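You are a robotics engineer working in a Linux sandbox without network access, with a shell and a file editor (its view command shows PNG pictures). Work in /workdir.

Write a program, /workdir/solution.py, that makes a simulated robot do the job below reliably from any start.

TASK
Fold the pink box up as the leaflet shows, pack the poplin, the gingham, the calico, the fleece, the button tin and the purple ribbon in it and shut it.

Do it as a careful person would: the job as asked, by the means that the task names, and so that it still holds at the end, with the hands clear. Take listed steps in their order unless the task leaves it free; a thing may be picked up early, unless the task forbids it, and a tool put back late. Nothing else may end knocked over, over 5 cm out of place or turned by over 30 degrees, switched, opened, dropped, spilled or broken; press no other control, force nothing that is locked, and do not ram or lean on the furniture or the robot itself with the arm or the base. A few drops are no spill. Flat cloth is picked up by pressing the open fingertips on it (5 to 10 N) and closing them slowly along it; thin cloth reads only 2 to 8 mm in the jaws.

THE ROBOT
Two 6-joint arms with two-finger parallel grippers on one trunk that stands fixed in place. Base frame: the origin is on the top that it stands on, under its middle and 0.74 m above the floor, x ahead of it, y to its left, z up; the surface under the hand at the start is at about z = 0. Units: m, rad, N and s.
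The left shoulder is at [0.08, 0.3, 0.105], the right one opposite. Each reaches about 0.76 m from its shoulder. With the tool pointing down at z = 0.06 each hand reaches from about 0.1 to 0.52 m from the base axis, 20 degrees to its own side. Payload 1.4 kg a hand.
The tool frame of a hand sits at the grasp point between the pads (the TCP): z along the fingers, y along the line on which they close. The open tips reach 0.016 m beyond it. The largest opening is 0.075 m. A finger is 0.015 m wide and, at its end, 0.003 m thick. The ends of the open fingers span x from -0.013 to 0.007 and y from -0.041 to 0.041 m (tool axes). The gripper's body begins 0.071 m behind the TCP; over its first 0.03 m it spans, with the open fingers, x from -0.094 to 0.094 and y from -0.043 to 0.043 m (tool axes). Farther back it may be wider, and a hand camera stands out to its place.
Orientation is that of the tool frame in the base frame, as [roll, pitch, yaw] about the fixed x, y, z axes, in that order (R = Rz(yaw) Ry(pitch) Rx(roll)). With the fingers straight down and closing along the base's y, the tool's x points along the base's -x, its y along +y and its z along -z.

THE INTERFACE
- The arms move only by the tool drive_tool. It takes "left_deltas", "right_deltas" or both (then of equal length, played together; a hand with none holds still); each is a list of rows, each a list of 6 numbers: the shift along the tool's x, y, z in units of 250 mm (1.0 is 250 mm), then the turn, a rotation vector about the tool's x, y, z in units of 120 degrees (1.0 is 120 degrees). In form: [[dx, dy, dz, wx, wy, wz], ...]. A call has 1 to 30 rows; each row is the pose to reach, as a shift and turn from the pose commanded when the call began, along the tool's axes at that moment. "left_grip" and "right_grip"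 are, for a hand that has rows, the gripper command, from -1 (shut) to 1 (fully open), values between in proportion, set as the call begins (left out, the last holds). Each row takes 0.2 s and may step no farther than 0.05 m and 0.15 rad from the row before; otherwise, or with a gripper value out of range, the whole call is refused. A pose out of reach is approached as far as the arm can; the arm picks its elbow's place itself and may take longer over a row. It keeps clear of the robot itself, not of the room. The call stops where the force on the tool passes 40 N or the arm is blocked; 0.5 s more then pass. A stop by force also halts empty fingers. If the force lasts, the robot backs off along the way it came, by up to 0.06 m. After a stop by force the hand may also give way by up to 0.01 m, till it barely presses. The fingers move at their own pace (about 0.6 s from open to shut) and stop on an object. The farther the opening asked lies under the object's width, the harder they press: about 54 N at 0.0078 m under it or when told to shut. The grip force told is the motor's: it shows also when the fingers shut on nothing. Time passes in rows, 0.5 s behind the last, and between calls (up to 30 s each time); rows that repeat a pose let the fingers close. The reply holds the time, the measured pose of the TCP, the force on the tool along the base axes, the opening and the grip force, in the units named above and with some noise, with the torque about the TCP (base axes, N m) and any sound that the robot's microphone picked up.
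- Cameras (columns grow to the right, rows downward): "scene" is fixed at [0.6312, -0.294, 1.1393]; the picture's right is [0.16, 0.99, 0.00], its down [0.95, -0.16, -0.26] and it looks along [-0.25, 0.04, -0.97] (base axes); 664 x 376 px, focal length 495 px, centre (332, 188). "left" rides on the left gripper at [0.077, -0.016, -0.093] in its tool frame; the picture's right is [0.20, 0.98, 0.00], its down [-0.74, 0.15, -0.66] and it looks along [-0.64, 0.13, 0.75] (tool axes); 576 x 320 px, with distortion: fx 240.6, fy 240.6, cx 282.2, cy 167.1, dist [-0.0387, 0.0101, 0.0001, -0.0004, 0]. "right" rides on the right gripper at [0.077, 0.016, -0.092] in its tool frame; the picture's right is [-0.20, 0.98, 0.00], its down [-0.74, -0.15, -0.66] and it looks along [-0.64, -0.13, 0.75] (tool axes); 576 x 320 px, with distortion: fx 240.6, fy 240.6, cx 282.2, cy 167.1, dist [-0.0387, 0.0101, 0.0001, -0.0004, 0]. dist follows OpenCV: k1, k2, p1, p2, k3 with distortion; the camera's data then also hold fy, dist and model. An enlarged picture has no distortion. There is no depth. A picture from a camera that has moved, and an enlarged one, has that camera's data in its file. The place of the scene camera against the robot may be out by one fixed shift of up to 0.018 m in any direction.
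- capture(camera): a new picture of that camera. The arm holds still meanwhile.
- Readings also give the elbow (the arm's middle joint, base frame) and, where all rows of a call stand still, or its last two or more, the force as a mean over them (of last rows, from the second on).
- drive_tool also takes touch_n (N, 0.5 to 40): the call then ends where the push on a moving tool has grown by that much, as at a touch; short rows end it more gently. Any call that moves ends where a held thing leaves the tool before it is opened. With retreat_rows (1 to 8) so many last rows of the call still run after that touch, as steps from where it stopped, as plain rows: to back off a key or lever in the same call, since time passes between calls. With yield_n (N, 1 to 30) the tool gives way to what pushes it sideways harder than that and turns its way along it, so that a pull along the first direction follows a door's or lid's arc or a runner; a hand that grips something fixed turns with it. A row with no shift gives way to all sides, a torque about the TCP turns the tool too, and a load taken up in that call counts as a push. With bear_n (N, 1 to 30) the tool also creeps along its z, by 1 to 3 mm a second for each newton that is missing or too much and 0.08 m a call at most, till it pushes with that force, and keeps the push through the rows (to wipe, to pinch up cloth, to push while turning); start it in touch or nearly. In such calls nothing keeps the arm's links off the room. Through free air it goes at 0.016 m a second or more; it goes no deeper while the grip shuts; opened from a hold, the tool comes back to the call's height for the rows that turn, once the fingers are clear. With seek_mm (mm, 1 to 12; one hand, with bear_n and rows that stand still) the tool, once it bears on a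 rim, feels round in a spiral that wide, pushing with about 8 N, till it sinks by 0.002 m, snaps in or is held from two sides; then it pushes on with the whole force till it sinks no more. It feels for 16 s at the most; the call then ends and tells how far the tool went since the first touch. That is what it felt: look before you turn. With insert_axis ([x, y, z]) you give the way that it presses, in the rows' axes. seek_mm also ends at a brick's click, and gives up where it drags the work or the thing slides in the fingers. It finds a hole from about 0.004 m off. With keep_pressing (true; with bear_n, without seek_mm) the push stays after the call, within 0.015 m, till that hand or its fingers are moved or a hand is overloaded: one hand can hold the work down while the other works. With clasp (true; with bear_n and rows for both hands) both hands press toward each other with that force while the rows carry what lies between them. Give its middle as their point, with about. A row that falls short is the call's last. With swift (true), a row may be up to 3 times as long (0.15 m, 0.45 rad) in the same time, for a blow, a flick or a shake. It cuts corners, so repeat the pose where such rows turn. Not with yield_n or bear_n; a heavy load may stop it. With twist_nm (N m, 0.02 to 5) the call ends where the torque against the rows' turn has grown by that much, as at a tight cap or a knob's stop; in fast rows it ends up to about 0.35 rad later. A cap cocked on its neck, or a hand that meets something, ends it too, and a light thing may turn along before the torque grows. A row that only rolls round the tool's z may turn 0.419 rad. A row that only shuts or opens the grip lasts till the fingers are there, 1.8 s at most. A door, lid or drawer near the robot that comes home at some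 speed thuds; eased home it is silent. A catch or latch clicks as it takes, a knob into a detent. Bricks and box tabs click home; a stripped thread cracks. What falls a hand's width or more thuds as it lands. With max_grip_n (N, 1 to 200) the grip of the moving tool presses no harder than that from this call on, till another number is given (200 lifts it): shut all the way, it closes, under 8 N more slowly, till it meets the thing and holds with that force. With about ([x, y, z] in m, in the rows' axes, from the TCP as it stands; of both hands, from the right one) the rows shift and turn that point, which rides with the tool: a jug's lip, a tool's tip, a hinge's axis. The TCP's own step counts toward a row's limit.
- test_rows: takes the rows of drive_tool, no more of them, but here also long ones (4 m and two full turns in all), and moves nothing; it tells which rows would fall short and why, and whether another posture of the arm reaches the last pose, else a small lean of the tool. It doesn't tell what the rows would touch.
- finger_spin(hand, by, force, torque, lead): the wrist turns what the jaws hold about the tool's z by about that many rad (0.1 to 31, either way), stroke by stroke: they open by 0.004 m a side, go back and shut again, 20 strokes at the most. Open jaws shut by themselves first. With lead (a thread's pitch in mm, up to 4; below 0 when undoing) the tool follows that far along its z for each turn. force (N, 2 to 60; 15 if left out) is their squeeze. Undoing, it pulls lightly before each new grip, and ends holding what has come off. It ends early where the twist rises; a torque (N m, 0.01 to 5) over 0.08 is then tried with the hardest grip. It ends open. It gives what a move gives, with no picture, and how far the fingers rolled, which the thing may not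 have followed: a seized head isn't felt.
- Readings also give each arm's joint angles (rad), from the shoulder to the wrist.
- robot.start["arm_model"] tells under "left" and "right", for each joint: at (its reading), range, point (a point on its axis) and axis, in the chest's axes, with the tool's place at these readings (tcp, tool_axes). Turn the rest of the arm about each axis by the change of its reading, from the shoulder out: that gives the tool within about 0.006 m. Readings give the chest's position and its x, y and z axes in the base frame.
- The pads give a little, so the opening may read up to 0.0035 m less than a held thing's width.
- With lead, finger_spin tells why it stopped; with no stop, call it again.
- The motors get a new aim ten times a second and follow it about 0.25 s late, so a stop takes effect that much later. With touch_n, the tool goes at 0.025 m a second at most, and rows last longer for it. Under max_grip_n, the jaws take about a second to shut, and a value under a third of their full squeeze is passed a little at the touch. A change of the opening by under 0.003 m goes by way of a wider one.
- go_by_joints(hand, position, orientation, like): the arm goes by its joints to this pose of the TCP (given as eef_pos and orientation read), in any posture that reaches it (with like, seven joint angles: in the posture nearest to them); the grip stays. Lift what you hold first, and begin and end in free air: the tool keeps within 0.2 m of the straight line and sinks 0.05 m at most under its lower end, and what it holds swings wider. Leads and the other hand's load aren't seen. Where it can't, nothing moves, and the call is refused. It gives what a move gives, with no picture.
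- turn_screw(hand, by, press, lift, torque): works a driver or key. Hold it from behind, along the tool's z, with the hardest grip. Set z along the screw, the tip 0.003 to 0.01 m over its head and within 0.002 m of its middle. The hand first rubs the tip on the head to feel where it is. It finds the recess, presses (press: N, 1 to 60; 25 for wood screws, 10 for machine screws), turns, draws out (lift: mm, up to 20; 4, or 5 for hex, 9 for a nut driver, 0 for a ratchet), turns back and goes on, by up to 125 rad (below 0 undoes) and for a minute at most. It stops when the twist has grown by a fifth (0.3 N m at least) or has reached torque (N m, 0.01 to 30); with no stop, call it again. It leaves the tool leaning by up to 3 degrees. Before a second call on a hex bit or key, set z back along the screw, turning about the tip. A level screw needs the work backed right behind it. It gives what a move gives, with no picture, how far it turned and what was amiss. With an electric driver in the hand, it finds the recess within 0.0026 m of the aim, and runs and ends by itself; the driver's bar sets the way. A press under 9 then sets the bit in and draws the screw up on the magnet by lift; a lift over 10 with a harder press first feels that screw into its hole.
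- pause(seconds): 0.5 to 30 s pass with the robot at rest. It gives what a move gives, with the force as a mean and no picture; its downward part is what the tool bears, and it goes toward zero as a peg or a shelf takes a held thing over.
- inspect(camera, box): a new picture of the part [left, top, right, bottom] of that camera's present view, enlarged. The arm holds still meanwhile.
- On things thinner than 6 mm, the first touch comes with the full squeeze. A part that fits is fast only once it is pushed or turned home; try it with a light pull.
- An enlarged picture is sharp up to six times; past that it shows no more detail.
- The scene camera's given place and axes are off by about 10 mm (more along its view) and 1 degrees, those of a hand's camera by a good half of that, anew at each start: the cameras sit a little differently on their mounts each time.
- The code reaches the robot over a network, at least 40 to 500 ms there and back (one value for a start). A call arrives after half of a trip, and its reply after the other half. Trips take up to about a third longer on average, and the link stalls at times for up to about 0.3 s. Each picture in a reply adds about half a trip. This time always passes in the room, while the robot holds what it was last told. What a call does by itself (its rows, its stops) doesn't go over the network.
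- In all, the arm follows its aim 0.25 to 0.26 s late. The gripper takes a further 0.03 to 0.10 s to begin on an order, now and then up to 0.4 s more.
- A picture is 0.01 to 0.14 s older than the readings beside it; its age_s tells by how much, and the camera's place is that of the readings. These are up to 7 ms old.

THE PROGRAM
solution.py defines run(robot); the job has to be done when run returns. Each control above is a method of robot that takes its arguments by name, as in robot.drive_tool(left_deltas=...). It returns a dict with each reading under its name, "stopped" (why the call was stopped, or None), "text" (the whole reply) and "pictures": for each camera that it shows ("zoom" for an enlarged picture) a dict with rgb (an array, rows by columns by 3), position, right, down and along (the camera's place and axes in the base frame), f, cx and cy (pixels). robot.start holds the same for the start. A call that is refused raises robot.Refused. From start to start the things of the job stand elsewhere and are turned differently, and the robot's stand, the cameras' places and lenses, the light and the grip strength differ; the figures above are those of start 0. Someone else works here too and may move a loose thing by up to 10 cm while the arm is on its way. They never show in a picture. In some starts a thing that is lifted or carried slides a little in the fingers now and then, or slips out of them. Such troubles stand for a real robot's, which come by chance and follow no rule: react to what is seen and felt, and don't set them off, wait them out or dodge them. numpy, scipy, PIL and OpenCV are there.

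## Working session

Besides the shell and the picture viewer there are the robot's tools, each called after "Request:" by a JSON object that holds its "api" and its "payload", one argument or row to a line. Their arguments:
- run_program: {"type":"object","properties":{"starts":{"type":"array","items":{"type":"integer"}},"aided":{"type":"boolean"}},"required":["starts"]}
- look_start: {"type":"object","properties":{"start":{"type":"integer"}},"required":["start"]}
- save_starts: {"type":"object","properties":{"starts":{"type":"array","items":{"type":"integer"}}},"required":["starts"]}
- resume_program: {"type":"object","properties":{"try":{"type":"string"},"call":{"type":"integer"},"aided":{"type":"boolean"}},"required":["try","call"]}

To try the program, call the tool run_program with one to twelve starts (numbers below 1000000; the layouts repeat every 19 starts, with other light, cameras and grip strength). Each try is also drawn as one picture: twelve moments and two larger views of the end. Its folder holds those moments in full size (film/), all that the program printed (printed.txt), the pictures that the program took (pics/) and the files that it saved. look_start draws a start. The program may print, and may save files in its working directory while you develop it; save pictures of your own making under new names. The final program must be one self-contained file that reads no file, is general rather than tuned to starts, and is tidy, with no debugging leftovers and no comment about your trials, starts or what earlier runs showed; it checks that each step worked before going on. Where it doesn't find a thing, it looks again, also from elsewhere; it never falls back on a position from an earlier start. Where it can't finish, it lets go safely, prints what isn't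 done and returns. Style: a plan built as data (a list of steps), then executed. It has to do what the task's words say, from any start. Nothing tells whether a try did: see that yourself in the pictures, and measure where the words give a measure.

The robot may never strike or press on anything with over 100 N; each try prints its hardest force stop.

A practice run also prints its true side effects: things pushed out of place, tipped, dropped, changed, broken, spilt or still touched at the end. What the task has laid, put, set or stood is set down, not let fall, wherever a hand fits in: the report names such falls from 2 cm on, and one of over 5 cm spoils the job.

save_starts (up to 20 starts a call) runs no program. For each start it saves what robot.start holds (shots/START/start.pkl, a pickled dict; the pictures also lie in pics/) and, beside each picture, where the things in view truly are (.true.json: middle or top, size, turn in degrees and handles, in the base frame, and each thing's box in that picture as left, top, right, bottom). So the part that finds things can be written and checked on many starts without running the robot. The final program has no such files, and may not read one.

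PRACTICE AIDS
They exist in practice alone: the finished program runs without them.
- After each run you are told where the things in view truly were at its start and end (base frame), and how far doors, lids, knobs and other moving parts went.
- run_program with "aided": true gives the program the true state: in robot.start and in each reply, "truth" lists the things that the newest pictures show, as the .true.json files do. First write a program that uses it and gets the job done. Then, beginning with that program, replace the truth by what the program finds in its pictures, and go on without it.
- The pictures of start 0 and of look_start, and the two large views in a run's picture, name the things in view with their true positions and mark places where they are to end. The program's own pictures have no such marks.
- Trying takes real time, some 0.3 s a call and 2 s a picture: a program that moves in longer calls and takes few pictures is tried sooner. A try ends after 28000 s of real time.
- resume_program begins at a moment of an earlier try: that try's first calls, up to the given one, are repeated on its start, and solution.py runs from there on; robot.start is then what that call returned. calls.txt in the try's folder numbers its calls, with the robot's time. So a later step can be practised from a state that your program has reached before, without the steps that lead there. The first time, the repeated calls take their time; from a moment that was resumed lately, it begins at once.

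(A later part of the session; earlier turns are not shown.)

```bash
cd /workdir && cat src/j_job.py src/k_plan.py
```

```text
# ---------------------------------------------------------------- the job

SURE, LIKELY = 0.65, 0.45       # shares of the box's outline that the pictures confirm
ALIKE, FAINTLY = 0.33, 0.25     # how much like itself a thing has to look: anywhere, and where it is expected


def viewpoints(arm, target, above=80):
    """Poses from which the hand's camera looks at a point, from different sides."""
    for back, spin in itertools.product((0.1, 0.17, 0.04), (0, 45, -45, 90, -90)):
        R = arm.facing(target, 5, spin)
        T = arm.within_reach(pose(target * LEVEL + back * unit(R[:, 0] * LEVEL) + Z * max(125, above + 16) * MM, R))
        if arm.slack(T) > 0.03 and apply(T, HAND_HULL)[:, 0].min() > min(0.16, target[0] - 0.07):
            yield T


class Job:
    """The steps of the work. Each looks at what is there, can be tried again, and checks its effect."""

    def __init__(self, robot):
        self.body = Body(robot)
        self.left, self.right = self.body.arms
        self.table = Table(self.right.foot)
        self.things = things_to_pack()
        self.box = None
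        self.instead = None     # how the box may be instead, if the work since it was last seen has gone otherwise
        self.doubt = {}         # by how many degrees the creases that were worked since then may be off

    # ---- getting about

    @property
    def headroom(self):
        """The height (mm) above which a hand is clear of the box, however its creases have come to rest."""
        if not self.box:
            return 50
        boxes = [self.box.changed({name: self.box.angles[name] + k * spread for name, spread in self.doubt.items()})
                 for k in (-2, -1, 0, 1)]
        return max(25, *(box.rim()[:, 2].max() / MM for box in boxes + [self.instead])) + 25

    def other(self, arm):
        return self.left if arm is self.right else self.right

    def travel(self, arm, T, **options):
        self.body.travel(arm, T, self.headroom, **options)

    def park(self, arm):
        if not arm.parked:
            self.body.travel(arm, arm.parking, max(self.headroom, 90))

    def let_go(self):
        """Open the jaws a little, and draw the hands straight back."""
        for arm in self.body.arms:
            if not arm.parked and apply(arm.goal, TIP)[2] < self.headroom * MM:
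                self.body.relax(arm)
                self.body.move(arm, [arm.now], gap=min(OPEN, arm.gap + 20), rest=3, max_grip_n=200)
                self.body.move(arm, [arm.within_reach(raised(arm.goal @ pose(mm(0, 0, -45)), 5))], step=15)

    def withdraw(self):
        self.let_go()
        for arm in self.body.arms:
            self.park(arm)

    def recover(self):
        self.let_go()
        if self.box:
            self.doubt = {name: 25 for name in self.doubt}
            self.look()

    # ---- looking

    def view(self, arm, T):
        self.travel(arm, T, gap=OPEN)
        return self.body.picture(arm)

    def calibrate(self):
        """Find the flat blank, fit the arms and the cameras to what they see of it, and map the table round it."""
        body, left, right = self.body, self.left, self.right
        for arm in body.arms:
            arm.adopt(*arm.nominal)
            self.park(arm)
        hint = find_blank([body.picture()])
        tours = {right: [self.view(right, P) for P in calibration_poses(right, hint, 12)]}
        T = fit_arm_and_blank(right, tours[right], hint)
        self.park(right)
        tours[left] = [self.view(left, P) for P in calibration_poses(left, T, 10)]
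        fit_arm(left, tours[left], T)
        self.park(left)
        scene = body.picture()
        place_camera(scene, T, (1, 0.3), (6, 4, 4), (25, 1.5))
        points = (vec(0.28, -0.62, 0), vec(0.48, -0.5, 0), vec(0.48, -0.15, 0), vec(0.28, -0.03, 0), T[:3, 3])
        views = [self.view(right, P) for point in points for P in itertools.islice(viewpoints(right, point, 130), 1)]
        blank, share = Box(T).fitted(views[-1:], {}, 20)
        if share < LIKELY or (apart(blank.T, T) > vec(7 * MM, 2)).any():
            raise Failed("the blank has been moved")
        for arm, pictures in tours.items():
            for picture in pictures:
                picture.camera = arm.true_pose(picture.joints) @ arm.mount
        body.scene_camera = scene.camera
        self.box = self.instead = Box(T)
        self.table.update(tours[right] + tours[left] + views + [scene, body.picture()], self.box)

    def look(self, least=LIKELY):
        """Find the box again, and how far the creases in doubt are folded; what is surprising, from more sides."""
        self.park(self.left)
        if self.box.angles["back wall"] > 10:
            self.doubt = {"back wall": 4, **self.doubt}
        views, box, share = [], None, 0
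        for T in itertools.islice(viewpoints(self.right, self.box.T[:3, 3], self.headroom), 3):
            views.append(self.view(self.right, T))
            pictures = [self.body.picture()] + views
            box, share = self.box.fitted(pictures, self.doubt, 20)
            if share < SURE:
                guesses = [self.box, self.instead, self.box.searched(pictures[:2]), self.instead.searched(pictures[:2])]
                box, share = max((guess.fitted(pictures, self.doubt, 20) for guess in guesses), key=lambda fit: fit[1])
            if share >= SURE and all(abs(box.angles[name] - self.box.angles[name]) < 12 for name in self.doubt):
                break
        if share < least:
            raise Failed("the box is not to be seen as it should be")
        self.box, self.instead, self.doubt = box, box, {}

    def check_box(self, picture, leeway=1):
        """Make sure that the box has stayed where it was while a hand was on its way."""
        box, share = self.box.fitted([self.body.picture(), picture], {}, 15)
        if (apart(box.T, self.box.T) > vec(7 * MM, 3) * leeway).any() or share < LIKELY / 2:
            raise Failed("the box has moved")

    def come_to_box(self, arm, T, gap):
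        self.travel(arm, T, gap=gap)
        self.check_box(self.body.picture(arm))

    def expect(self, name, least):
        if self.box.angles[name] < least:
            self.doubt = {name: 15}
            raise Failed(f"the {name} stands at {self.box.angles[name]:.0f} degrees")

    # ---- moving the box

    def slide(self, way, spots=MIDDLE_SPOTS, spins=ANY_SPIN):
        arm = self.right
        poses = easiest(arm, slides(arm, way, spots, spins))
        self.come_to_box(arm, poses[0], OPEN)
        self.body.move(arm, poses[:-2], step=15, turn=5, rest=1)
        self.body.move(arm, poses[-2:])
        self.box = self.box.at(way[-1])
        self.look()

    def turn_blank(self, angle):
        """Shift the flat blank to where there is room for it, and turn it by a corner."""
        def option(spot):
            way = swivel(self.box, spot, angle)
            shift, cost = self.table.clearing(map(Box, way), [apply(T, spot) for T in way])
            ways = slides(self.right, [shift @ T for T in way], [spot], LENGTHWISE)
            return cost + 5 * max(0, 0.15 - max(ease(self.right, poses) for poses in ways)), shift, spot

        for allowance in (0.012, 0.025, 0.025, np.inf):
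            _, shift, spot = min(map(option, CORNER_SPOTS), key=lambda entry: entry[0])
            if norm(shift[:3, 3]) < allowance:
                return self.slide(swivel(self.box, spot, angle), [spot], LENGTHWISE)
            self.slide([self.box.T, shift @ self.box.T])

    def slide_to_edge(self):
        """Slide the flat blank till its front half hangs over the table's edge."""
        goal = self.table.clear_place(self.box.at(flat(self.table.edge, -0.33, 90)))
        for _ in range(16):
            miss, turn = (goal - self.box.T)[:3, 3], wrap(90 - yaw_of(self.box.T))
            if abs(turn) > (7 if norm(miss) < 0.06 else 4):
                self.turn_blank(np.clip(turn, -40, 40))
            elif abs(miss[0]) > 0.008 or abs(miss[1]) > 0.025:
                self.slide(self.table.way(self.box, pose(miss) @ self.box.T))
            else:
                return
        raise Failed("the blank does not follow the fingertips")

    def pinch(self, arm, plan):
        body = self.body
        self.come_to_box(arm, plan.approach[0], plan.gap)
        body.move(arm, plan.approach[1:], step=15, rest=1)
        body.move(arm, plan.work[:1], gap=0, rest=4)
        if not 0.8 < arm.gap < 5:
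            raise Failed("the jaws have missed the card")
        self.instead = plan.result
        self.doubt = {name: 15 for name, angle in plan.result.angles.items() if angle != self.box.angles[name]}
        body.move(arm, plan.work[1:], step=25, turn=6, rest=1)
        if plan.dwell:
            body.wait(plan.dwell)
        if arm.gap < 0.8:
            raise Failed("the card has slipped from the jaws")
        self.box = plan.result
        body.move(arm, plan.back, step=25, rest=1)
        body.grip(arm, 22)
        body.move(arm, [arm.within_reach(T) for T in plan.retreat])

    def carry(self, goal):
        way = self.table.way(self.box, goal, share=1 / (apart(self.box.T, goal)[1] // 72 + 1))
        self.pinch(self.right, easiest(self.right, carries(self.right, self.box, way)))
        self.look()

    def bring(self, station):
        """Carry the box to where the arms can do the next thing, unless it lies about there."""
        for _ in range(4):
            goal = self.table.clear_place(self.box.at(flat(*station)))
            if (apart(self.box.T, goal) < vec(0.02, 6)).all():
                return
            self.carry(goal)
        raise Failed("the box does not go where it is carried")

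    def plan(self, *works):
        """The easiest way for each work: an arm, a planner and its arguments. If need be, the box is carried within reach."""
        def ways(T):
            return [easiest(arm, planner(arm, self.box.at(T), *arguments)) for arm, planner, *arguments in works]

        def suits(T, least):
            with contextlib.suppress(Failed):
                return all(ease(work[0], way) > least for work, way in zip(works, ways(T)))

        if self.box.angles["right side"] > 45 and not suits(self.box.T, 0.03):
            steps = sorted(itertools.product((0, 1, -1), (0, 1, -1), (0, 1, -1, 2, -2)), key=norm)
            places = (self.table.clear_place(self.box.at(self.box.T @ flat(*vec(*step) * (0.03, 0.03, 6)))) for step in steps)
            for goal in itertools.islice((T for T in places if suits(T, EASY)), 1):
                self.carry(goal)
        return ways(self.box.T)

    # ---- folding

    def fold(self, name, least, planner, *arguments):
        """Fold a crease so far that it comes to rest at the least angle or more."""
        arm = self.left if name == "left wing" else self.right
        if self.box.angles[name] < least:
            plan, = self.plan((arm, planner, *arguments))
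            self.park(self.other(arm))
            self.pinch(arm, plan)
            self.look()
            self.limit(name, plan.result.angles[name] + 9)
        self.expect(name, least)

    def limit(self, name, most):
        """Whatever the pictures suggest, a crease rests no farther in than the fold can have left it."""
        self.box = self.instead = self.box.changed({name: min(self.box.angles[name], most)})

    def turn_ear(self, name):
        """An ear hardly shows against the box, but it falls short by most of what the box has turned along with it."""
        lay = self.box.T
        self.fold(name, 75, ear_folds, name)
        self.limit(name, 89 - 0.7 * apart(lay, self.box.T)[1])
        self.expect(name, 75)

    def follow(self, arm, strokes, step, most_lag=np.inf):
        self.come_to_box(arm, *strokes[0])
        for T, gap in strokes[1:]:
            self.body.brush(arm, T, gap, step=step, turn=4, rest=1)
            if norm(arm.lag(T)) > most_lag:
                raise Failed("the hand is stuck on the card")

    def roll(self):
        """Roll the front wall over the ears, and lock its tabs in their slots."""
        arm = self.right
        rolled = {**ROLLED, **dict.fromkeys(("left side", "right side", "left front ear", "right front ear"), 90)}
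        strokes, = self.plan((arm, rolls if self.box.angles["front wall"] < 78 else straddles))
        self.follow(arm, strokes.steps, step=8)
        self.box = self.box.changed(rolled)
        self.instead, self.doubt = self.box.changed(UNROLLED), {"front wall": 10}
        self.squeeze_wall(strokes.steps[-1][0])
        self.look()
        self.expect("front wall", 78)
        self.seat_wall()

    def squeeze_wall(self, T):
        """A hard squeeze brings the tabs over their slots; as it eases, the pads slide down and draw the tabs in."""
        arm, body = self.right, self.body
        if arm.lag(T)[2] > 15:
            raise Failed("the fingers have not come down astride the front wall")
        for force in (10, 13, 16):
            if arm.lag(T)[2] > 2.5:
                body.brush(arm, arm.pressing(T, -Z * force), 23, step=8, rest=1)
        for _ in range(4):
            body.brush(arm, T, None, step=8, rest=2)
            body.brush(arm, T, 0, rest=8)
            for gap in (0, 7, 8, 9):
                body.brush(arm, arm.pressing(T, -Z * 20), gap, step=6, rest=6)
                thickness = arm.gap
                if body.clicks >= 2:
                    break
            body.brush(arm, arm.now, None, step=12, rest=1)
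            body.brush(arm, arm.goal, 14, rest=5)
            if arm.squeeze < 1.2 and body.clicks >= 2:
                break
        body.grip(arm, 22 if arm.squeeze < 1.2 else OPEN)
        body.move(arm, [raised(T, 50)], step=15)
        if not 6 < thickness < 12:
            raise Failed("the front wall does not lie round the ears")

    def seat_wall(self):
        """Press the rolled wall down till its tabs click and its top lies level."""
        arm, body = self.right, self.body
        above, *down, touch, clear = easiest(arm, presses(arm, apply(self.box.T, mm(0, -66, 42)), 22, self.box.T[:3, 0]))
        self.come_to_box(arm, above, OPEN)
        body.settle(arm, above)
        body.move(arm, down, step=6, rest=1)
        body.wait(6)
        borne = abs(arm.lag(touch)[2]) < 10
        body.move(arm, [touch, clear], step=10)
        if not borne or body.clicks < 2:
            self.instead, self.doubt = self.box.changed(UNROLLED), {"front wall": 10}
            raise Failed("the front wall's tabs have not clicked home")
        self.look()

    # ---- packing

    def bearing(self, thing, picture, point):
        """The height of what a thing lies on: the box's floor or a cloth in it, the bare mat, or else the board."""
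        local = apply(inv(self.box.T), point) / MM
        if (abs(local[:2]) < (100, 70)).all():
            under = [other.slot for other in self.things if other.slot and not other.round and other is not thing]
            return max([3] + [z + 16 for x, _, z in under if abs(x - local[0]) < 25]) * MM
        pixels = picture.project(np.array([point * LEVEL + rot(Z * a) @ mm(48, 0, 0) for a in range(0, 360, 10)]))[0]
        mat, lit = (sample(np.float32(mask), pixels).sum() for mask in (picture.mat, picture.rgb.max(2) > 100))
        return 0 if mat > 0.65 * lit else BOARD

    def sight(self, thing, picture, middle, reach, least=FAINTLY):
        """Note where a thing lies, if the picture shows it within reach of a point."""
        T, likeness = thing.seen_in(picture, middle, reach)
        if likeness > least / 2:
            T, likeness = thing.seen_in(picture, vec(*T[:2, 3], self.bearing(thing, picture, T[:3, 3])), 0.025)
        on_cloth = any(other.found and not other.round and norm((other.T - T)[:2, 3]) < 0.036 for other in self.things)
        thing.found = likeness > least * (1.35 if thing.round and on_cloth else 1) and T[0, 3] < self.table.edge
        if thing.found:
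            thing.T = T

    def views_of(self, point, first, count):
        """Pictures of a point on the table, taken by a hand from different sides."""
        arm = self.left if point[1] > -0.05 else self.right
        for T in itertools.islice(viewpoints(arm, point, self.headroom), first, first + count):
            self.park(self.other(arm))
            yield self.view(arm, T)

    def find_things(self):
        """Look for the things whose place isn't known: where they were last, then all over the table."""
        def search(last):
            for picture in [] if last is None else self.views_of(last[:3, 3], 0, 3):
                yield picture, vec(*last[:2, 3], BOARD), 0.11, FAINTLY
            for view, y, x in itertools.product((0, 1, 2), (0.1, 0.23, -0.03, -0.17), (0.36, 0.24)):
                for picture in self.views_of(vec(x, y, 0), view, 1):
                    yield picture, vec(x, y, BOARD), 0.15, FAINTLY if view == 2 else ALIKE

        views = search(next((thing.T for thing in self.things if not thing.found), None))
        while missing := [thing for thing in self.things if not thing.found]:
            view = next(views, None)
            if not view:
                raise Failed(f"the {missing[0].name} is nowhere to be seen")
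            for thing in missing:
                self.sight(thing, *view)

    def ways_to_take(self, arm, thing, goal):
        rim = self.box.rim()
        others = np.vstack([other.rim() for other in self.things if other.name != thing.name])
        return transfers(arm, thing, goal, rim[rim[:, 2] > 0.03], others)

    def carrier(self, thing, goal):
        """The arm that takes a thing to a goal with the least lean of its hand, and that lean: 90 if neither can."""
        leans = [(arm, next((abs(way.lean) for way in self.ways_to_take(arm, thing, goal) if ease(arm, way) > EASY), 90))
                 for arm in (self.right, self.left)]
        return min(leans, key=lambda pair: pair[1])

    def in_box(self, slot):
        return self.box.T @ pose(mm(*slot), rot(Z * 90))

    def pick(self, arm, thing, goal):
        """Take hold of a thing where the hand's own camera sees it from right above."""
        body, expected = self.body, thing.T
        self.park(self.other(arm))
        picture = self.view(arm, easiest(arm, self.ways_to_take(arm, thing, goal)).carry[0])
        self.sight(thing, picture, expected[:3, 3], 0.11)
        if not thing.found or apart(expected, thing.T)[0] > 0.03:
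            raise Failed(f"the {thing.name} is not where it was seen")
        plan = easiest(arm, self.ways_to_take(arm, thing, goal))
        self.travel(arm, plan.carry[0], gap=plan.gap, rest=1)
        body.settle(arm, plan.carry[0])
        thing.found = False
        body.move(arm, [plan.grasp], step=12, rest=1)
        if arm.lag(plan.grasp)[2] > 10:
            raise Failed(f"the fingers do not get down beside the {thing.name}")
        body.settle(arm, plan.grasp, 3, tries=1)
        body.grip(arm, 0, max_grip_n=25)
        if not 36 < arm.gap < 48:
            raise Failed(f"the jaws have missed the {thing.name}")
        return plan

    def set_down(self, arm, T, above):
        self.body.move(arm, [T], step=10, rest=1)
        self.body.grip(arm, 51, max_grip_n=200)
        self.body.move(arm, [above], step=15)

    def transfer(self, arm, thing, goal):
        body = self.body
        plan = self.pick(arm, thing, goal)
        over, in_hand = plan.carry[-1], inv(plan.place) @ goal
        try:
            body.move(arm, plan.carry[:1], step=15, rest=1)
            body.move(arm, plan.carry[1:], step=25, rest=1)
            body.settle(arm, over, 2)
            picture = body.picture(arm)
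            self.check_box(picture)
            held = (arm.now @ in_hand)[:3, 3]
            T, likeness = thing.seen_in(picture, held, 0.025)
            back = pose((held - T[:3, 3]) * (likeness > FAINTLY and norm(held - T[:3, 3]) > 5 * MM))
            body.move(arm, [back @ over])
            self.set_down(arm, back @ plan.place, over)
        except Slipped:
            thing.T = arm.now @ in_hand
            raise
        except Failed:
            body.move(arm, [raised(arm.goal, (over - arm.goal)[2, 3] / MM), plan.carry[0]], step=25, rest=1)
            self.set_down(arm, plan.grasp, plan.carry[0])
            raise
        thing.T = goal
        body.grip(arm, OPEN)
        self.sight(thing, body.picture(arm), goal[:3, 3], 0.06)
        self.find_things()
        if apart(goal, thing.T)[0] > 0.012:
            raise Failed(f"the {thing.name} does not lie where it was put")

    def pass_on(self, thing, goal):
        """Put a thing on the bare mat, at a place from which a hand can take it on to a goal."""
        places = [flat(x, y, yaw) for x in np.arange(0.2, 0.42, 0.04) for y in np.arange(-0.1, 0.2, 0.04) for yaw in (0, 60, 120)]
        for place in sorted(places, key=lambda place: apart(place, goal)[0]):
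            others = np.vstack([self.box.rim()] + [other.T[:3, 3] for other in self.things])
            if min(self.table.room_at(place[None, :3, 3])[0] + 0.025, norm((others - place[:3, 3]) * LEVEL).min()) > 0.07:
                arm, lean = self.carrier(thing, place)
                if lean < 90 and self.carrier(replace(thing, T=place), goal)[1] < 30:
                    return self.transfer(arm, thing, place)
        raise Failed(f"the {thing.name} is out of reach")

    def pack(self, name):
        thing = next(thing for thing in self.things if thing.name == name)
        self.find_things()
        lean = functools.cache(lambda i, slot: self.carrier(self.things[i], self.in_box(slot))[1])
        rest = range(self.things.index(thing), len(self.things))
        slot = min(layouts(self.things), key=lambda slots: sum(lean(i, slots[i]) ** 2 for i in rest))[rest[0]]
        goal = self.in_box(slot)
        if lean(rest[0], slot) == 90:
            self.pass_on(thing, goal)
        self.transfer(self.carrier(thing, goal)[0], thing, goal)
        thing.T, thing.slot = goal, slot

    # ---- shutting the lid

    def swing_lid(self, swing, hold, astride):
        """The left hand holds the tray down while the right one brings the lid over it."""
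        body, left, right = self.body, self.left, self.right
        self.come_to_box(right, swing[0], OPEN)
        self.come_to_box(left, hold[0], 50)
        body.move(left, hold[1:], step=12, rest=1)
        self.box = self.box.changed({"back wall": 88, "lid": 53})
        self.instead, self.doubt = self.box.changed(SPRUNG_OPEN), {"back wall": 12, "lid": 20, **dict.fromkeys(WINGS, 15)}
        body.move(right, swing[1:], step=12, rest=1)
        body.settle(right, astride, 2.5)
        body.move(left, [hold[1], hold[0], moved_along(self.box, hold[0], -130, 0, 10)], step=25)

    def tuck_wings(self):
        """With the jaws astride the lid's side edges, the hands press the wings in and lower the lid."""
        body, left, right = self.body, self.left, self.right
        if self.box.lid_angle > 135:
            return
        self.box = self.instead = self.box.changed(dict.fromkeys(WINGS, 50))
        self.doubt = {"back wall": 8, "lid": 3, **dict.fromkeys(WINGS, 12)}
        self.look()
        for name in WINGS:
            self.fold(name, 35, lid_edge_folds, name, 97, 1)
        *cage, swing, hold = self.plan((left, cages), (right, cages), (right, swings), (left, holds))
        self.swing_lid(swing, hold, cage[1].approach[-1])
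        above, *down = cage[0].approach
        way = thin_out(left.goal, left.swing_to(left.goal, moved_along(self.box, above, -80, 0, 0)))
        body.move(left, way + [above], gap=OPEN, step=30)
        self.check_box(body.picture(left), 2)
        body.settle(left, above)
        body.move(left, down, step=10)
        for row, aims in zip(zip(cage[0].squeeze, cage[1].squeeze), zip(cage[0].aims, cage[1].aims)):
            body.move_together(body.arms, [row], step=5, turn=2, rest=1)
            for arm, T in zip(body.arms, aims):
                arm.correct(T, 0.5)
        body.move_together(body.arms, zip(cage[0].lowering, cage[1].lowering), step=5, turn=2, rest=1)
        body.move_together(body.arms, zip(cage[0].retreat, cage[1].retreat), step=10)
        self.box = self.box.changed(TUCKED)
        self.look()
        self.expect("lid", 135 - self.box.angles["back wall"])

    def shut(self):
        """Draw the flap in behind the front wall, and press the lid home."""
        arm, body = self.right, self.body
        self.tuck_wings()
        *tuck, (pressed, _), (home, _), (above, _) = easiest(arm, flap_tucks(arm, self.box)).steps
        self.instead, self.doubt = self.box.changed(SPRUNG_OPEN), {"back wall": 5, "lid": 12}
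        self.follow(arm, tuck, step=5, most_lag=25)
        if arm.lag(home)[2] > 8:
            raise Failed("the lid does not go down")
        body.move(arm, [pressed], step=6, rest=1)
        body.wait(20)
        body.move(arm, [home, above], step=10)
        self.box = self.box.changed(dict.fromkeys(("back wall", "lid", "flap"), 90))
        self.look(SURE)
        self.expect("back wall", 84)
        self.expect("lid", 176 - self.box.angles["back wall"])


# ---------------------------------------------------------------- the plan

# Where the box has to lie for the arms to reach their work: x, y and its turn.
AT_EDGE = "half over the table's edge"
FOR_SIDES = (0.41, -0.33, 90)
FOR_FRONT = (0.35, -0.39, 185)
FOR_BACK_EARS = (0.38, -0.33, 150)
FOR_BACK_WALL = (0.421, -0.308, 138)
BETWEEN_ARMS = (0.305, -0.17, 273)

# What is to be done, where the box lies for it, the step that does it, and that step's arguments.
PLAN = [
    ("find the blank", None, Job.calibrate),
    ("lift the left side", AT_EDGE, Job.fold, "left side", 45, side_lifts, "left side"),
    ("lift the right side", AT_EDGE, Job.fold, "right side", 45, side_lifts, "right side"),
    ("fold the left side up", FOR_SIDES, Job.fold, "left side", 80, side_folds, "left side"),
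    ("fold the right side up", FOR_SIDES, Job.fold, "right side", 80, side_folds, "right side"),
    ("turn the right front ear in", FOR_FRONT, Job.turn_ear, "right front ear"),
    ("turn the left front ear in", FOR_FRONT, Job.turn_ear, "left front ear"),
    ("lift the front wall", FOR_FRONT, Job.fold, "front wall", 15, front_wall_bends),
    ("fold the front wall up", FOR_FRONT, Job.fold, "front wall", 38, front_wall_folds),
    ("bend the front wall over", FOR_FRONT, Job.fold, "wall top", 20, wall_top_folds),
    ("roll the front wall in", FOR_FRONT, Job.roll),
    ("turn the right back ear in", FOR_BACK_EARS, Job.turn_ear, "right back ear"),
    ("turn the left back ear in", FOR_BACK_EARS, Job.turn_ear, "left back ear"),
    ("raise the back wall", FOR_BACK_WALL, Job.fold, "back wall", 28, back_wall_bends),
    ("fold the flap", FOR_BACK_WALL, Job.fold, "flap", 78, lid_edge_folds, "flap", 150, 15),
    ("fold the right wing", BETWEEN_ARMS, Job.fold, "right wing", 38, lid_edge_folds, "right wing", 97, 1),
    ("fold the left wing", BETWEEN_ARMS, Job.fold, "left wing", 38, lid_edge_folds, "left wing", 97, 1),
    ("pack the poplin", BETWEEN_ARMS, Job.pack, "poplin"),
    ("pack the gingham", BETWEEN_ARMS, Job.pack, "gingham"),
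    ("pack the calico", BETWEEN_ARMS, Job.pack, "calico"),
    ("pack the fleece", BETWEEN_ARMS, Job.pack, "fleece"),
    ("pack the button tin", BETWEEN_ARMS, Job.pack, "button tin"),
    ("pack the purple ribbon", BETWEEN_ARMS, Job.pack, "purple ribbon"),
    ("tuck the lid's wings in", BETWEEN_ARMS, Job.tuck_wings),
    ("shut the lid", None, Job.shut),
]
ATTEMPTS = 6


def carry_out(job, place, action, *arguments):
    """Do one step of the plan; after a failure, let go, look at what there is now and try again."""
    for attempt in range(ATTEMPTS):
        try:
            if attempt:
                job.recover()
            if place is AT_EDGE:
                job.slide_to_edge()
            elif place:
                job.bring(place)
            return action(job, *arguments)
        except Failed:
            if attempt == ATTEMPTS - 1:
                raise


def run(robot):
    job = Job(robot)
    for number, (title, *step) in enumerate(PLAN):
        try:
            carry_out(job, *step)
        except Failed as failure:
            print(f"Could not {title}: {failure}.")
            print("Not done:", "; ".join(step[0] for step in PLAN[number:]))
            break
    else:
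        print("The box is folded, packed and shut.")
    try:
        job.withdraw()
    except Failed as failure:
        print(f"The hands could not be parked: {failure}.")
```

```bash
cd /workdir && cat src/a_geometry.py src/b_arm.py src/h_shutting.py
```

```text
import contextlib
import functools
import itertools
from dataclasses import dataclass, replace

import cv2
import numpy as np
from scipy.ndimage import map_coordinates
from scipy.optimize import least_squares
from scipy.spatial.transform import Rotation

# ---------------------------------------------------------------- geometry
# Poses are 4 x 4 matrices in metres. Angles are in degrees, but for the arms' joints.

MM = 1e-3
DEG = np.pi / 180
X, Y, Z = np.eye(3)
LEVEL = X + Y


class Failed(Exception):
    """A step did not have its effect, or cannot be carried out."""


class Slipped(Failed):
    """What was between the jaws has left them."""


def vec(*parts):
    return np.array(parts, float)


def mm(*parts):
    return vec(*parts) * MM


def norm(v):
    return np.linalg.norm(v, axis=-1)


def unit(v):
    return v / (norm(v)[..., None] + 1e-12)


def rot(rotvec):
    """The rotation matrix of a rotation vector given in degrees."""
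    return cv2.Rodrigues(np.asarray(rotvec, float) * DEG)[0]


def rotvec(R):
    return Rotation.from_matrix(R).as_rotvec() / DEG


def pose(p=(0, 0, 0), R=np.eye(3)):
    T = np.eye(4)
    T[:3, :3], T[:3, 3] = R, p
    return T


def inv(T):
    return pose(-T[:3, :3].T @ T[:3, 3], T[:3, :3].T)


def apply(T, points):
    return points @ T[:3, :3].T + T[:3, 3]


def turned(point, turn):
    """The motion that turns by a rotation vector about a point."""
    R = rot(turn)
    return pose(point - R @ point, R)


def flat(x, y, yaw):
    return pose((x, y, 0), rot(Z * yaw))


def yaw_of(T):
    return np.arctan2(T[1, 0], T[0, 0]) / DEG


def wrap(angle, period=360):
    return (angle + period / 2) % period - period / 2


def axes_along(z, x):
    z = unit(z)
    x = unit(x - z * (z @ x))
    return np.c_[x, np.cross(z, x), z]


def between(A, B, t):
    return pose(A[:3, 3] + t * (B[:3, 3] - A[:3, 3]), A[:3, :3] @ rot(t * rotvec(A[:3, :3].T @ B[:3, :3])))


def raised(T, height):
    return pose(Z * height * MM) @ T


def numbers(T):
    """A small motion as its shift (mm) and its rotation vector."""
    return np.r_[T[:3, 3] / MM, rotvec(T[:3, :3])]


def apart(A, B):
    """How far two poses differ: metres and degrees."""
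    return norm(A[:3, 3] - B[:3, 3]), norm(rotvec(A[:3, :3].T @ B[:3, :3]))


# ---------------------------------------------------------------- the arms

UPPER, FORE, WRIST, TOOL = vec(0, 0, 0.264), vec(-0.06, 0, 0.245), vec(0, 0, 0.074), vec(0.044, 0, 0.1663)
JOINT_LOW = vec(-2.58, -1.53, 0.45, -1.53, -1.53, -2.05)
JOINT_HIGH = vec(2.58, 2.05, 3.05, 1.53, 1.53, 2.05)
STIFFNESS = vec(80, 80, 80, 10, 10, 10)             # N m / rad of the motors
FLEX = vec(0, 0.045, 0.03, 0.45, 0.6, 0) * DEG      # rad / N m that the readings don't show
DOWN = np.diag([-1.0, 1, -1])
TIP = mm(0, 0, 16)
OPEN = 75
POST = 0.06                                         # the radius of the trunk and of the arms' feet
HAND_HULL = mm(*[(x, s * y, z) for s in (-1, 1) for x, y, z in
                 ((0, 41, 16), (94, 43, -70), (-94, 43, -50), (110, 20, -90), (0, 65, -55))])


def tip_at(point, R, tip=TIP):
    """The pose of the TCP that puts a point of the tool at a place."""
    return pose(point - R @ tip, R)


def hand_clearance(T, points, gap):
    """Roughly how far the nearest of the points is from a hand."""
    x, y, z = (apply(inv(T), points) / MM).T
    fingers = (z - 16, x - 7, 0.7 * (0.9 * z - 21 - x), -96 - x, abs(y) - gap / 2 - np.interp(z, (-50, -12, 16), (23, 6, 3)))
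    wrist = (z + 88, abs(x) - 105, abs(y) - 45)
    return min(np.max(fingers, 0).min(), np.max(wrist, 0).min()) * MM


class Arm:
    """One arm's kinematics, with what the calibration finds out about it."""

    def __init__(self, side, start):
        self.side = side
        self.foot = vec(0.06, 0.3 if side == "left" else -0.3, 0.1049)
        self.read(start)
        self.command = self.reading
        self.nominal = np.eye(4), np.zeros(6), inv(self.reading) @ Picture(start["pictures"][side]).camera
        self.adopt(*self.nominal)

    def adopt(self, base, offset, mount):
        """From now on, reckon with this place of the arm, these errors of its readings and this place of its camera."""
        self.base, self.offset, self.mount = base, offset, mount
        self.goal, self.bias = self.true_pose(self.solve(self.command)), np.zeros(6)

    def read(self, reply):
        get = lambda name: reply[f"{self.side}_{name}"]
        self.reading = pose(get("eef_pos"), Rotation.from_euler("xyz", get("orientation")).as_matrix())
        self.force = vec(*reply.get(f"{self.side}_mean force", get("force")))
        self.gap, self.squeeze = get("finger_gap") / MM, get("grasp_force")

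    def chain(self, q):
        """A point on each joint's axis, these axes, and the pose of the TCP."""
        q = q / DEG
        swing = rot(Z * q[0])
        upper, fore, wrist = (swing @ rot(Y * a) for a in np.cumsum(q[1:4]))
        R = wrist @ rot(X * q[4]) @ rot(Z * q[5])
        points = np.cumsum([self.foot, 0.02 * swing[:, 0], upper @ UPPER, fore @ FORE, wrist @ WRIST, R @ TOOL], 0)
        return points, np.array([Z, *[swing[:, 1]] * 3, wrist[:, 0], R[:, 2]]), pose(points[5], R)

    def solve(self, T):
        """The joint angles for a pose as it is read; out of reach, the elbow goes past its range."""
        p = apply(T, -TOOL) - self.foot
        swing = np.arctan2(p[1], p[0])
        M = rot(-Z * swing / DEG) @ T[:3, :3]
        pitch = (np.arctan2(M[0, 2], M[2, 2]) + 0.5) % (2 * np.pi) - 0.5
        r, z = np.hypot(p[0], p[1]) - 0.02 - WRIST[2] * np.sin(pitch), p[2] - WRIST[2] * np.cos(pitch)
        a, b = UPPER[2], np.hypot(FORE[0], FORE[2])
        bend = np.arccos(np.clip((r * r + z * z - a * a - b * b) / (2 * a * b), -1, 1))
        shoulder = np.arctan2(r, z) - np.arctan2(b * np.sin(bend), a + b * np.cos(bend))
        elbow = bend - np.arctan2(FORE[0], FORE[2])
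        return vec(swing, shoulder, elbow, pitch - shoulder - elbow,
                   -np.arcsin(np.clip(M[1, 2], -1, 1)), np.arctan2(M[1, 0], M[1, 1]))

    def sag(self, q):
        """How far the links' weight bends each joint beyond its reading."""
        points, axes, T = self.chain(q)
        masses = vec(0, 1.4, 1.0, 0.45, 0.4, 0.7)
        centres = np.array([points[0], points[1:3].mean(0), points[2:4].mean(0), points[4],
                            apply(T, -TOOL[2] * Z), apply(T, vec(0.008, 0, -0.09))])
        beyond = lambda v: np.cumsum(v[::-1], 0)[::-1]
        levers = beyond(masses[:, None] * centres) - beyond(masses)[:, None] * points
        return FLEX * 9.81 * (axes[:, 1] * levers[:, 0] - axes[:, 0] * levers[:, 1])

    def true_pose(self, q):
        return self.base @ self.chain(q + self.offset + self.sag(q))[2]

    def joints(self, T):
        """The joint readings at which the TCP truly stands at a pose."""
        q = self.solve(inv(self.base) @ T) - self.offset
        return q - self.sag(q)

    def reserve(self, T):
        """How far the joints are from their ends (rad) at a pose; below 0 it is out of reach."""
        q = self.joints(T)
        return min((q - JOINT_LOW).min(), (JOINT_HIGH - q).min())

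    def slack(self, T):
        """The reserve, or less where the hand comes near the robot's own posts."""
        posts = norm((apply(T, HAND_HULL)[:, None] - [self.foot, 0 * self.foot]) * LEVEL).min() - POST
        return min(self.reserve(T), 5 * posts)

    def pressing(self, T, force, tip=TIP):
        """The pose to command so that the soft joints, held at T, push with that force."""
        q = self.joints(T)
        points, axes, tool = self.chain(q)
        return self.true_pose(q + np.cross(axes, apply(tool, tip) - points) @ force / STIFFNESS)

    @property
    def now(self):
        return self.true_pose(self.solve(self.reading))

    def lag(self, T):
        """From where the fingertips would be at a pose to where they are (mm)."""
        return (apply(self.now, TIP) - apply(T, TIP)) / MM

    def correct(self, T, share):
        """From now on, command a share of what the joints lack of a pose on top."""
        self.bias = np.clip(self.bias + share * (self.joints(T) - self.joints(self.now)), -0.06, 0.06)

    def facing(self, point, lean=0, spin=0):
        """The hand's orientation over a point: down, but for a lean away from the shoulder."""
        out = unit((point - self.foot) * LEVEL)
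        return axes_along(out * np.tan(lean * DEG) - Z, -out) @ rot(Z * spin)

    def within_reach(self, T):
        """The pose, leant outward about the fingertips as far as the arm needs it."""
        across = unit(np.cross(apply(T, -TOOL) - self.foot, Z))
        leant = (turned(apply(T, TIP), across * lean) @ T for lean in range(0, 70, 2))
        return next((P for P in leant if self.reserve(P) > 0.04), T)

    @property
    def parking(self):
        place = self.foot * LEVEL + rot(Z * (-45 if self.side == "right" else 10)) @ vec(0.35, 0, 0.12)
        return self.within_reach(pose(place, self.facing(place, 5)))

    @property
    def parked(self):
        return apart(self.goal, self.parking)[0] < 0.02

    def swing_to(self, start, end):
        """A way between two poses along which all joints turn evenly."""
        a, b = self.joints(start), self.joints(end)
        count = int(np.abs(b - a).max() / 0.08) + 1
        return [self.true_pose(a + (b - a) * i / count) for i in range(1, count)] + [end]


class Body:
    """Moves the hands along true poses, and takes pictures."""

    def __init__(self, robot):
        self.robot = robot
        self.left, self.right = self.arms = Arm("left", robot.start), Arm("right", robot.start)
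        self.clicks = 0
        self.scene_camera = Picture(robot.start["pictures"]["scene"]).camera

    def order(self, control, **arguments):
        try:
            reply = control(**arguments)
        except self.robot.Refused as refusal:
            raise Failed(f"the robot has refused a move ({refusal})") from refusal
        for arm in self.arms:
            arm.read(reply)
        self.clicks += reply["text"].count("click")
        return reply

    def wait(self, seconds):
        self.order(self.robot.pause, seconds=seconds)

    def move(self, arm, way, gap=None, **options):
        if gap is not None:
            options[f"{arm.side}_grip"] = float(2 * gap / OPEN - 1)
        self.move_together([arm], [[T] for T in way], **options)

    def move_together(self, arms, way, step=40, turn=7.5, rest=0, **options):
        """The way lists a pose for each of the arms; a row takes at most step mm and turn degrees."""
        rows, last = [], [arm.goal for arm in arms]
        for poses in way:
            shift, angle = np.max([apart(A, B) for A, B in zip(last, poses)], 0)
            count = int(max(shift / (step * MM), angle / turn) * 0.999) + 1
            rows += [[between(A, B, (i + 1) / count) for A, B in zip(last, poses)] for i in range(count)]
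            last = poses
        rows += [last] * rest
        for arm, poses in zip(arms, zip(*rows)):
            if min(arm.reserve(T) for T in poses) < min(0, arm.reserve(arm.goal)) - 0.02:
                raise Failed(f"a place is out of the {arm.side} arm's reach")
        for first in range(0, len(rows), 30):
            aims = []
            for arm, poses in zip(arms, zip(*rows[first:first + 30])):
                commands = [arm.chain(arm.joints(T) + arm.bias)[2] for T in poses]
                deltas = [inv(arm.command) @ T for T in commands]
                options[f"{arm.side}_deltas"] = [np.r_[T[:3, 3] / 0.25, rotvec(T[:3, :3]) / 120].tolist() for T in deltas]
                aims.append((commands[-1], poses[-1]))
            reply = self.order(self.robot.drive_tool, **options)
            for arm, aim in zip(arms, aims):
                arm.command, arm.goal = aim
            if reply["stopped"] or "out of reach" in reply["text"]:
                for arm in self.arms if reply["stopped"] else arms:
                    arm.command, arm.goal, arm.bias = arm.reading, arm.now, np.zeros(6)
                if "left the tool" in reply["text"]:
                    raise Slipped("something has slipped from the jaws")
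                raise Failed(f"a move was cut short ({reply['stopped'] or 'out of reach'})")

    def settle(self, arm, T, tolerance=1.5, tries=3):
        """Make up for the joints' friction till the fingertips are within so many mm of a pose."""
        for _ in range(tries):
            if norm(arm.lag(T)) > tolerance:
                arm.correct(T, 0.7)
                self.move(arm, [], rest=1)

    def relax(self, arm):
        if arm.bias.any():
            arm.goal, arm.bias = arm.true_pose(arm.joints(arm.goal) + arm.bias), np.zeros(6)

    def grip(self, arm, gap, **options):
        self.move(arm, [], gap=gap, rest=5, **options)

    def brush(self, arm, T, gap, **options):
        """Move on to a pose even if card that lay between both pads leaves them on the way."""
        for opening in (gap, None, None):
            with contextlib.suppress(Slipped):
                return self.move(arm, [T], gap=opening, **options)

    def travel(self, arm, T, above, **options):
        """Go to a pose through the free air, the whole hand staying so many mm above the table."""
        self.relax(arm)
        if (apart(arm.goal, T) < vec(0.025, 15)).all():
            return self.move(arm, [T], **options)
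        lifted = lambda P: arm.within_reach(raised(P, max(0, above - apply(P, HAND_HULL)[:, 2].min() / MM)))
        start, end = lifted(arm.goal), lifted(T)
        way = arm.swing_to(arm.goal, start) + [lifted(P) for P in arm.swing_to(start, end)] + arm.swing_to(end, T)
        self.move(arm, thin_out(arm.goal, way), **options)

    def picture(self, arm=None):
        name = arm.side if arm else "scene"
        if arm:
            self.wait(0.5)
        picture = Picture(self.robot.capture(camera=name)["pictures"][name])
        if arm:
            picture.joints = arm.solve(arm.reading)
        picture.camera = arm.now @ arm.mount if arm else self.scene_camera
        return picture


def thin_out(start, way):
    """Leave out the poses of a way that one row can skip."""
    kept = [start]
    for T, following in zip(way, way[1:]):
        shift, angle = apart(kept[-1], following)
        if shift > 0.03 or angle > 7:
            kept.append(T)
    return kept[1:] + way[-1:]


# ---------------------------------------------------------------- ways to shut the lid

# The lid's angle, how far from the lid's middle the inner fingertip stands on it (mm),
# the slant of the jaws' line against the lid, and the outer finger's push on the wing (N).
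ASTRIDE = (143, 54, 25)
SQUEEZE_ROWS = ((141, 54, 25, 0), (140, 46, 25, 0.8), (135, 43, 28, 1.3), (132, 37.6, 31, 1.8), (131, 31, 33, 2.2),
                (131, 25.5, 33, 2.5), (134, 25, 33, 2.5))
LOWERING_ROWS = ((141, 26, 33, 2.3), (150, 27, 33, 2), (158, 32, 33, 1.6))
# The lid's angle, the opening of the jaws (mm), the hand's lean, and its push down and to the front (N).
FLAP_ROWS = ((158, 56, 12, 2, 0), (161, 45, 15, 2, -0.3), (163, 39, 19, 2, -0.6), (165, 33, 23, 2, -0.6),
             (168, 33, 25, 2.2, -0.6), (171, 33, 25, 2.2, -0.3), (173, 39, 12, 2.2, 0), (176, 45, 0, 2.2, 0),
             (180, 45, -3, 2.5, 0))
TUCKED = {"back wall": 88, "lid": 65, "left wing": 87, "right wing": 87}
SPRUNG_OPEN = {"back wall": 50, "lid": 28, "left wing": 50, "right wing": 50}


@dataclass
class Cage:
    """How one hand comes astride a wing, presses it in, lowers the lid and leaves."""
    lean: float
    flip: int
    approach: list
    aims: list
    squeeze: list
    lowering: list
    retreat: list

    def __iter__(self):
        return iter(self.approach + self.squeeze + self.lowering)


def lid_frame(box, angle, wall):
    return box.changed({"back wall": wall, "lid": angle - wall}).frames()["lid"]


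def astride(box, lid, s, slant, lean, flip):
    """The orientation of a hand astride a wing, and the corner of the inner fingertip that meets the lid."""
    jaws = flip * lid[:3, :3] @ vec(-s * np.cos(slant * DEG), 0, -np.sin(slant * DEG))
    across = unit(np.cross(jaws, box.T[:3, :3] @ rot(X * lean) @ -Z))
    return np.c_[across, jaws, np.cross(across, jaws)], mm(7 if across @ lid[:3, 2] > 0 else -13, flip * OPEN / 2, 16)


def holds(arm, box):
    """Bear on the front wall with the fingers' slanting edges, clear of the lid's way and of the other arm."""
    for lean, aside in itertools.product((30, 35, 40, 45), (10, 5, 0)):
        R = rot(X * lean) @ rot(-aside * vec(0, 0.75, 0.66)) @ axes_along(-Z, Y)
        T = box.T @ tip_at(mm(-62, -65, 42.5), R, mm(-13, 0, 9))
        yield [T @ pose(mm(0, 0, -40)), T, arm.pressing(T, -Z * 5)]


def cages(arm, box):
    s = -1 if arm.side == "left" else 1
    for lean, flip in itertools.product((0, 10, 20), (-1, 1)):
        def at(angle, x, slant):
            lid = lid_frame(box, angle, 88)
            return tip_at(apply(lid, mm(s * x, 212, 0)), *astride(box, lid, s, slant, lean, flip))

        def pushing(rows):
            return [arm.pressing(at(*row), box.T[:3, :3] @ vec(-s * push, -0.3, -0.3), mm(0, -flip * OPEN / 2, 8))
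                    for *row, push in rows]

        approach = [moved_along(box, at(*ASTRIDE), s * out, 0, up) for out, up in ((18, 25), (18, 2), (0, 0))]
        retreat = [moved_along(box, at(157, 47, 28), s * out, 0, up) for out, up in ((0, 0), (5, 40), (100, 40))]
        yield Cage(lean, flip, approach, [at(*row[:3]) for row in SQUEEZE_ROWS], pushing(SQUEEZE_ROWS),
                   pushing(LOWERING_ROWS), [arm.within_reach(T) for T in retreat])


def swings(arm, box):
    """Hook the inner finger behind the lid's far edge, and draw the lid over till the hand stands astride it."""
    start, cage = box.lid_angle, easiest(arm, cages(arm, box))

    def frame(angle):
        return lid_frame(box, angle, min(88, box.angles["back wall"] + 0.55 * (angle - start)))

    for first_lean in range(0, 50, 5):
        def at(angle):
            lid, lean = frame(angle), np.interp(angle, (110, 138), (first_lean, cage.lean))
            R, corner = astride(box, frame(138), 1, 28, lean, cage.flip)
            on_top = np.clip((angle - lean - 85) / 30, 0, 1)
            point = (1 - on_top) * (apply(lid, mm(68, 244, 0)) + R @ TIP) + on_top * apply(lid, mm(63.5, 212, 0))
            return arm.pressing(tip_at(point, R, corner), lid[:3, 2] * 0.7 * min(1, abs(angle - start) / 60))

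        yield ([moved_along(box, at(start), 0, 20, up) for up in (55, 0)]
               + [at(angle) for angle in np.linspace(start, 135, 13)]
               + [arm.pressing(cage.approach[-1], -2 * Z - 0.8 * box.T[:3, 1])])


def flap_tucks(arm, box):
    """One fingertip bears on the lid while the jaws shut, so that the other draws the flap in."""
    for tilt, spin in itertools.product((0, 5, -5, 10, -10), (0, 180)):
        def at(angle, gap, lean, force, pull=0):
            R = box.T[:3, :3] @ rot(X * lean) @ rot(Z * spin) @ DOWN @ rot(Y * tilt)
            rear = mm(0, np.sign(R[:, 1] @ box.T[:3, 1]) * gap / 2, 16)
            T = tip_at(apply(lid_frame(box, angle, 90), mm(0, 211, 0)), R, rear)
            return arm.pressing(T, -Z * force - box.T[:3, 1] * pull, rear), gap

        (first, wide), (last, narrow) = at(box.lid_angle, *FLAP_ROWS[0][1:3], 0), at(*FLAP_ROWS[-1][:3], 0)
        yield Strokes([(raised(first, 45), wide), (first, wide)] + [at(*row) for row in FLAP_ROWS]
                      + [at(*FLAP_ROWS[-1][:3], 7, 1.5), (last, narrow), (raised(last, 45), narrow)])
```

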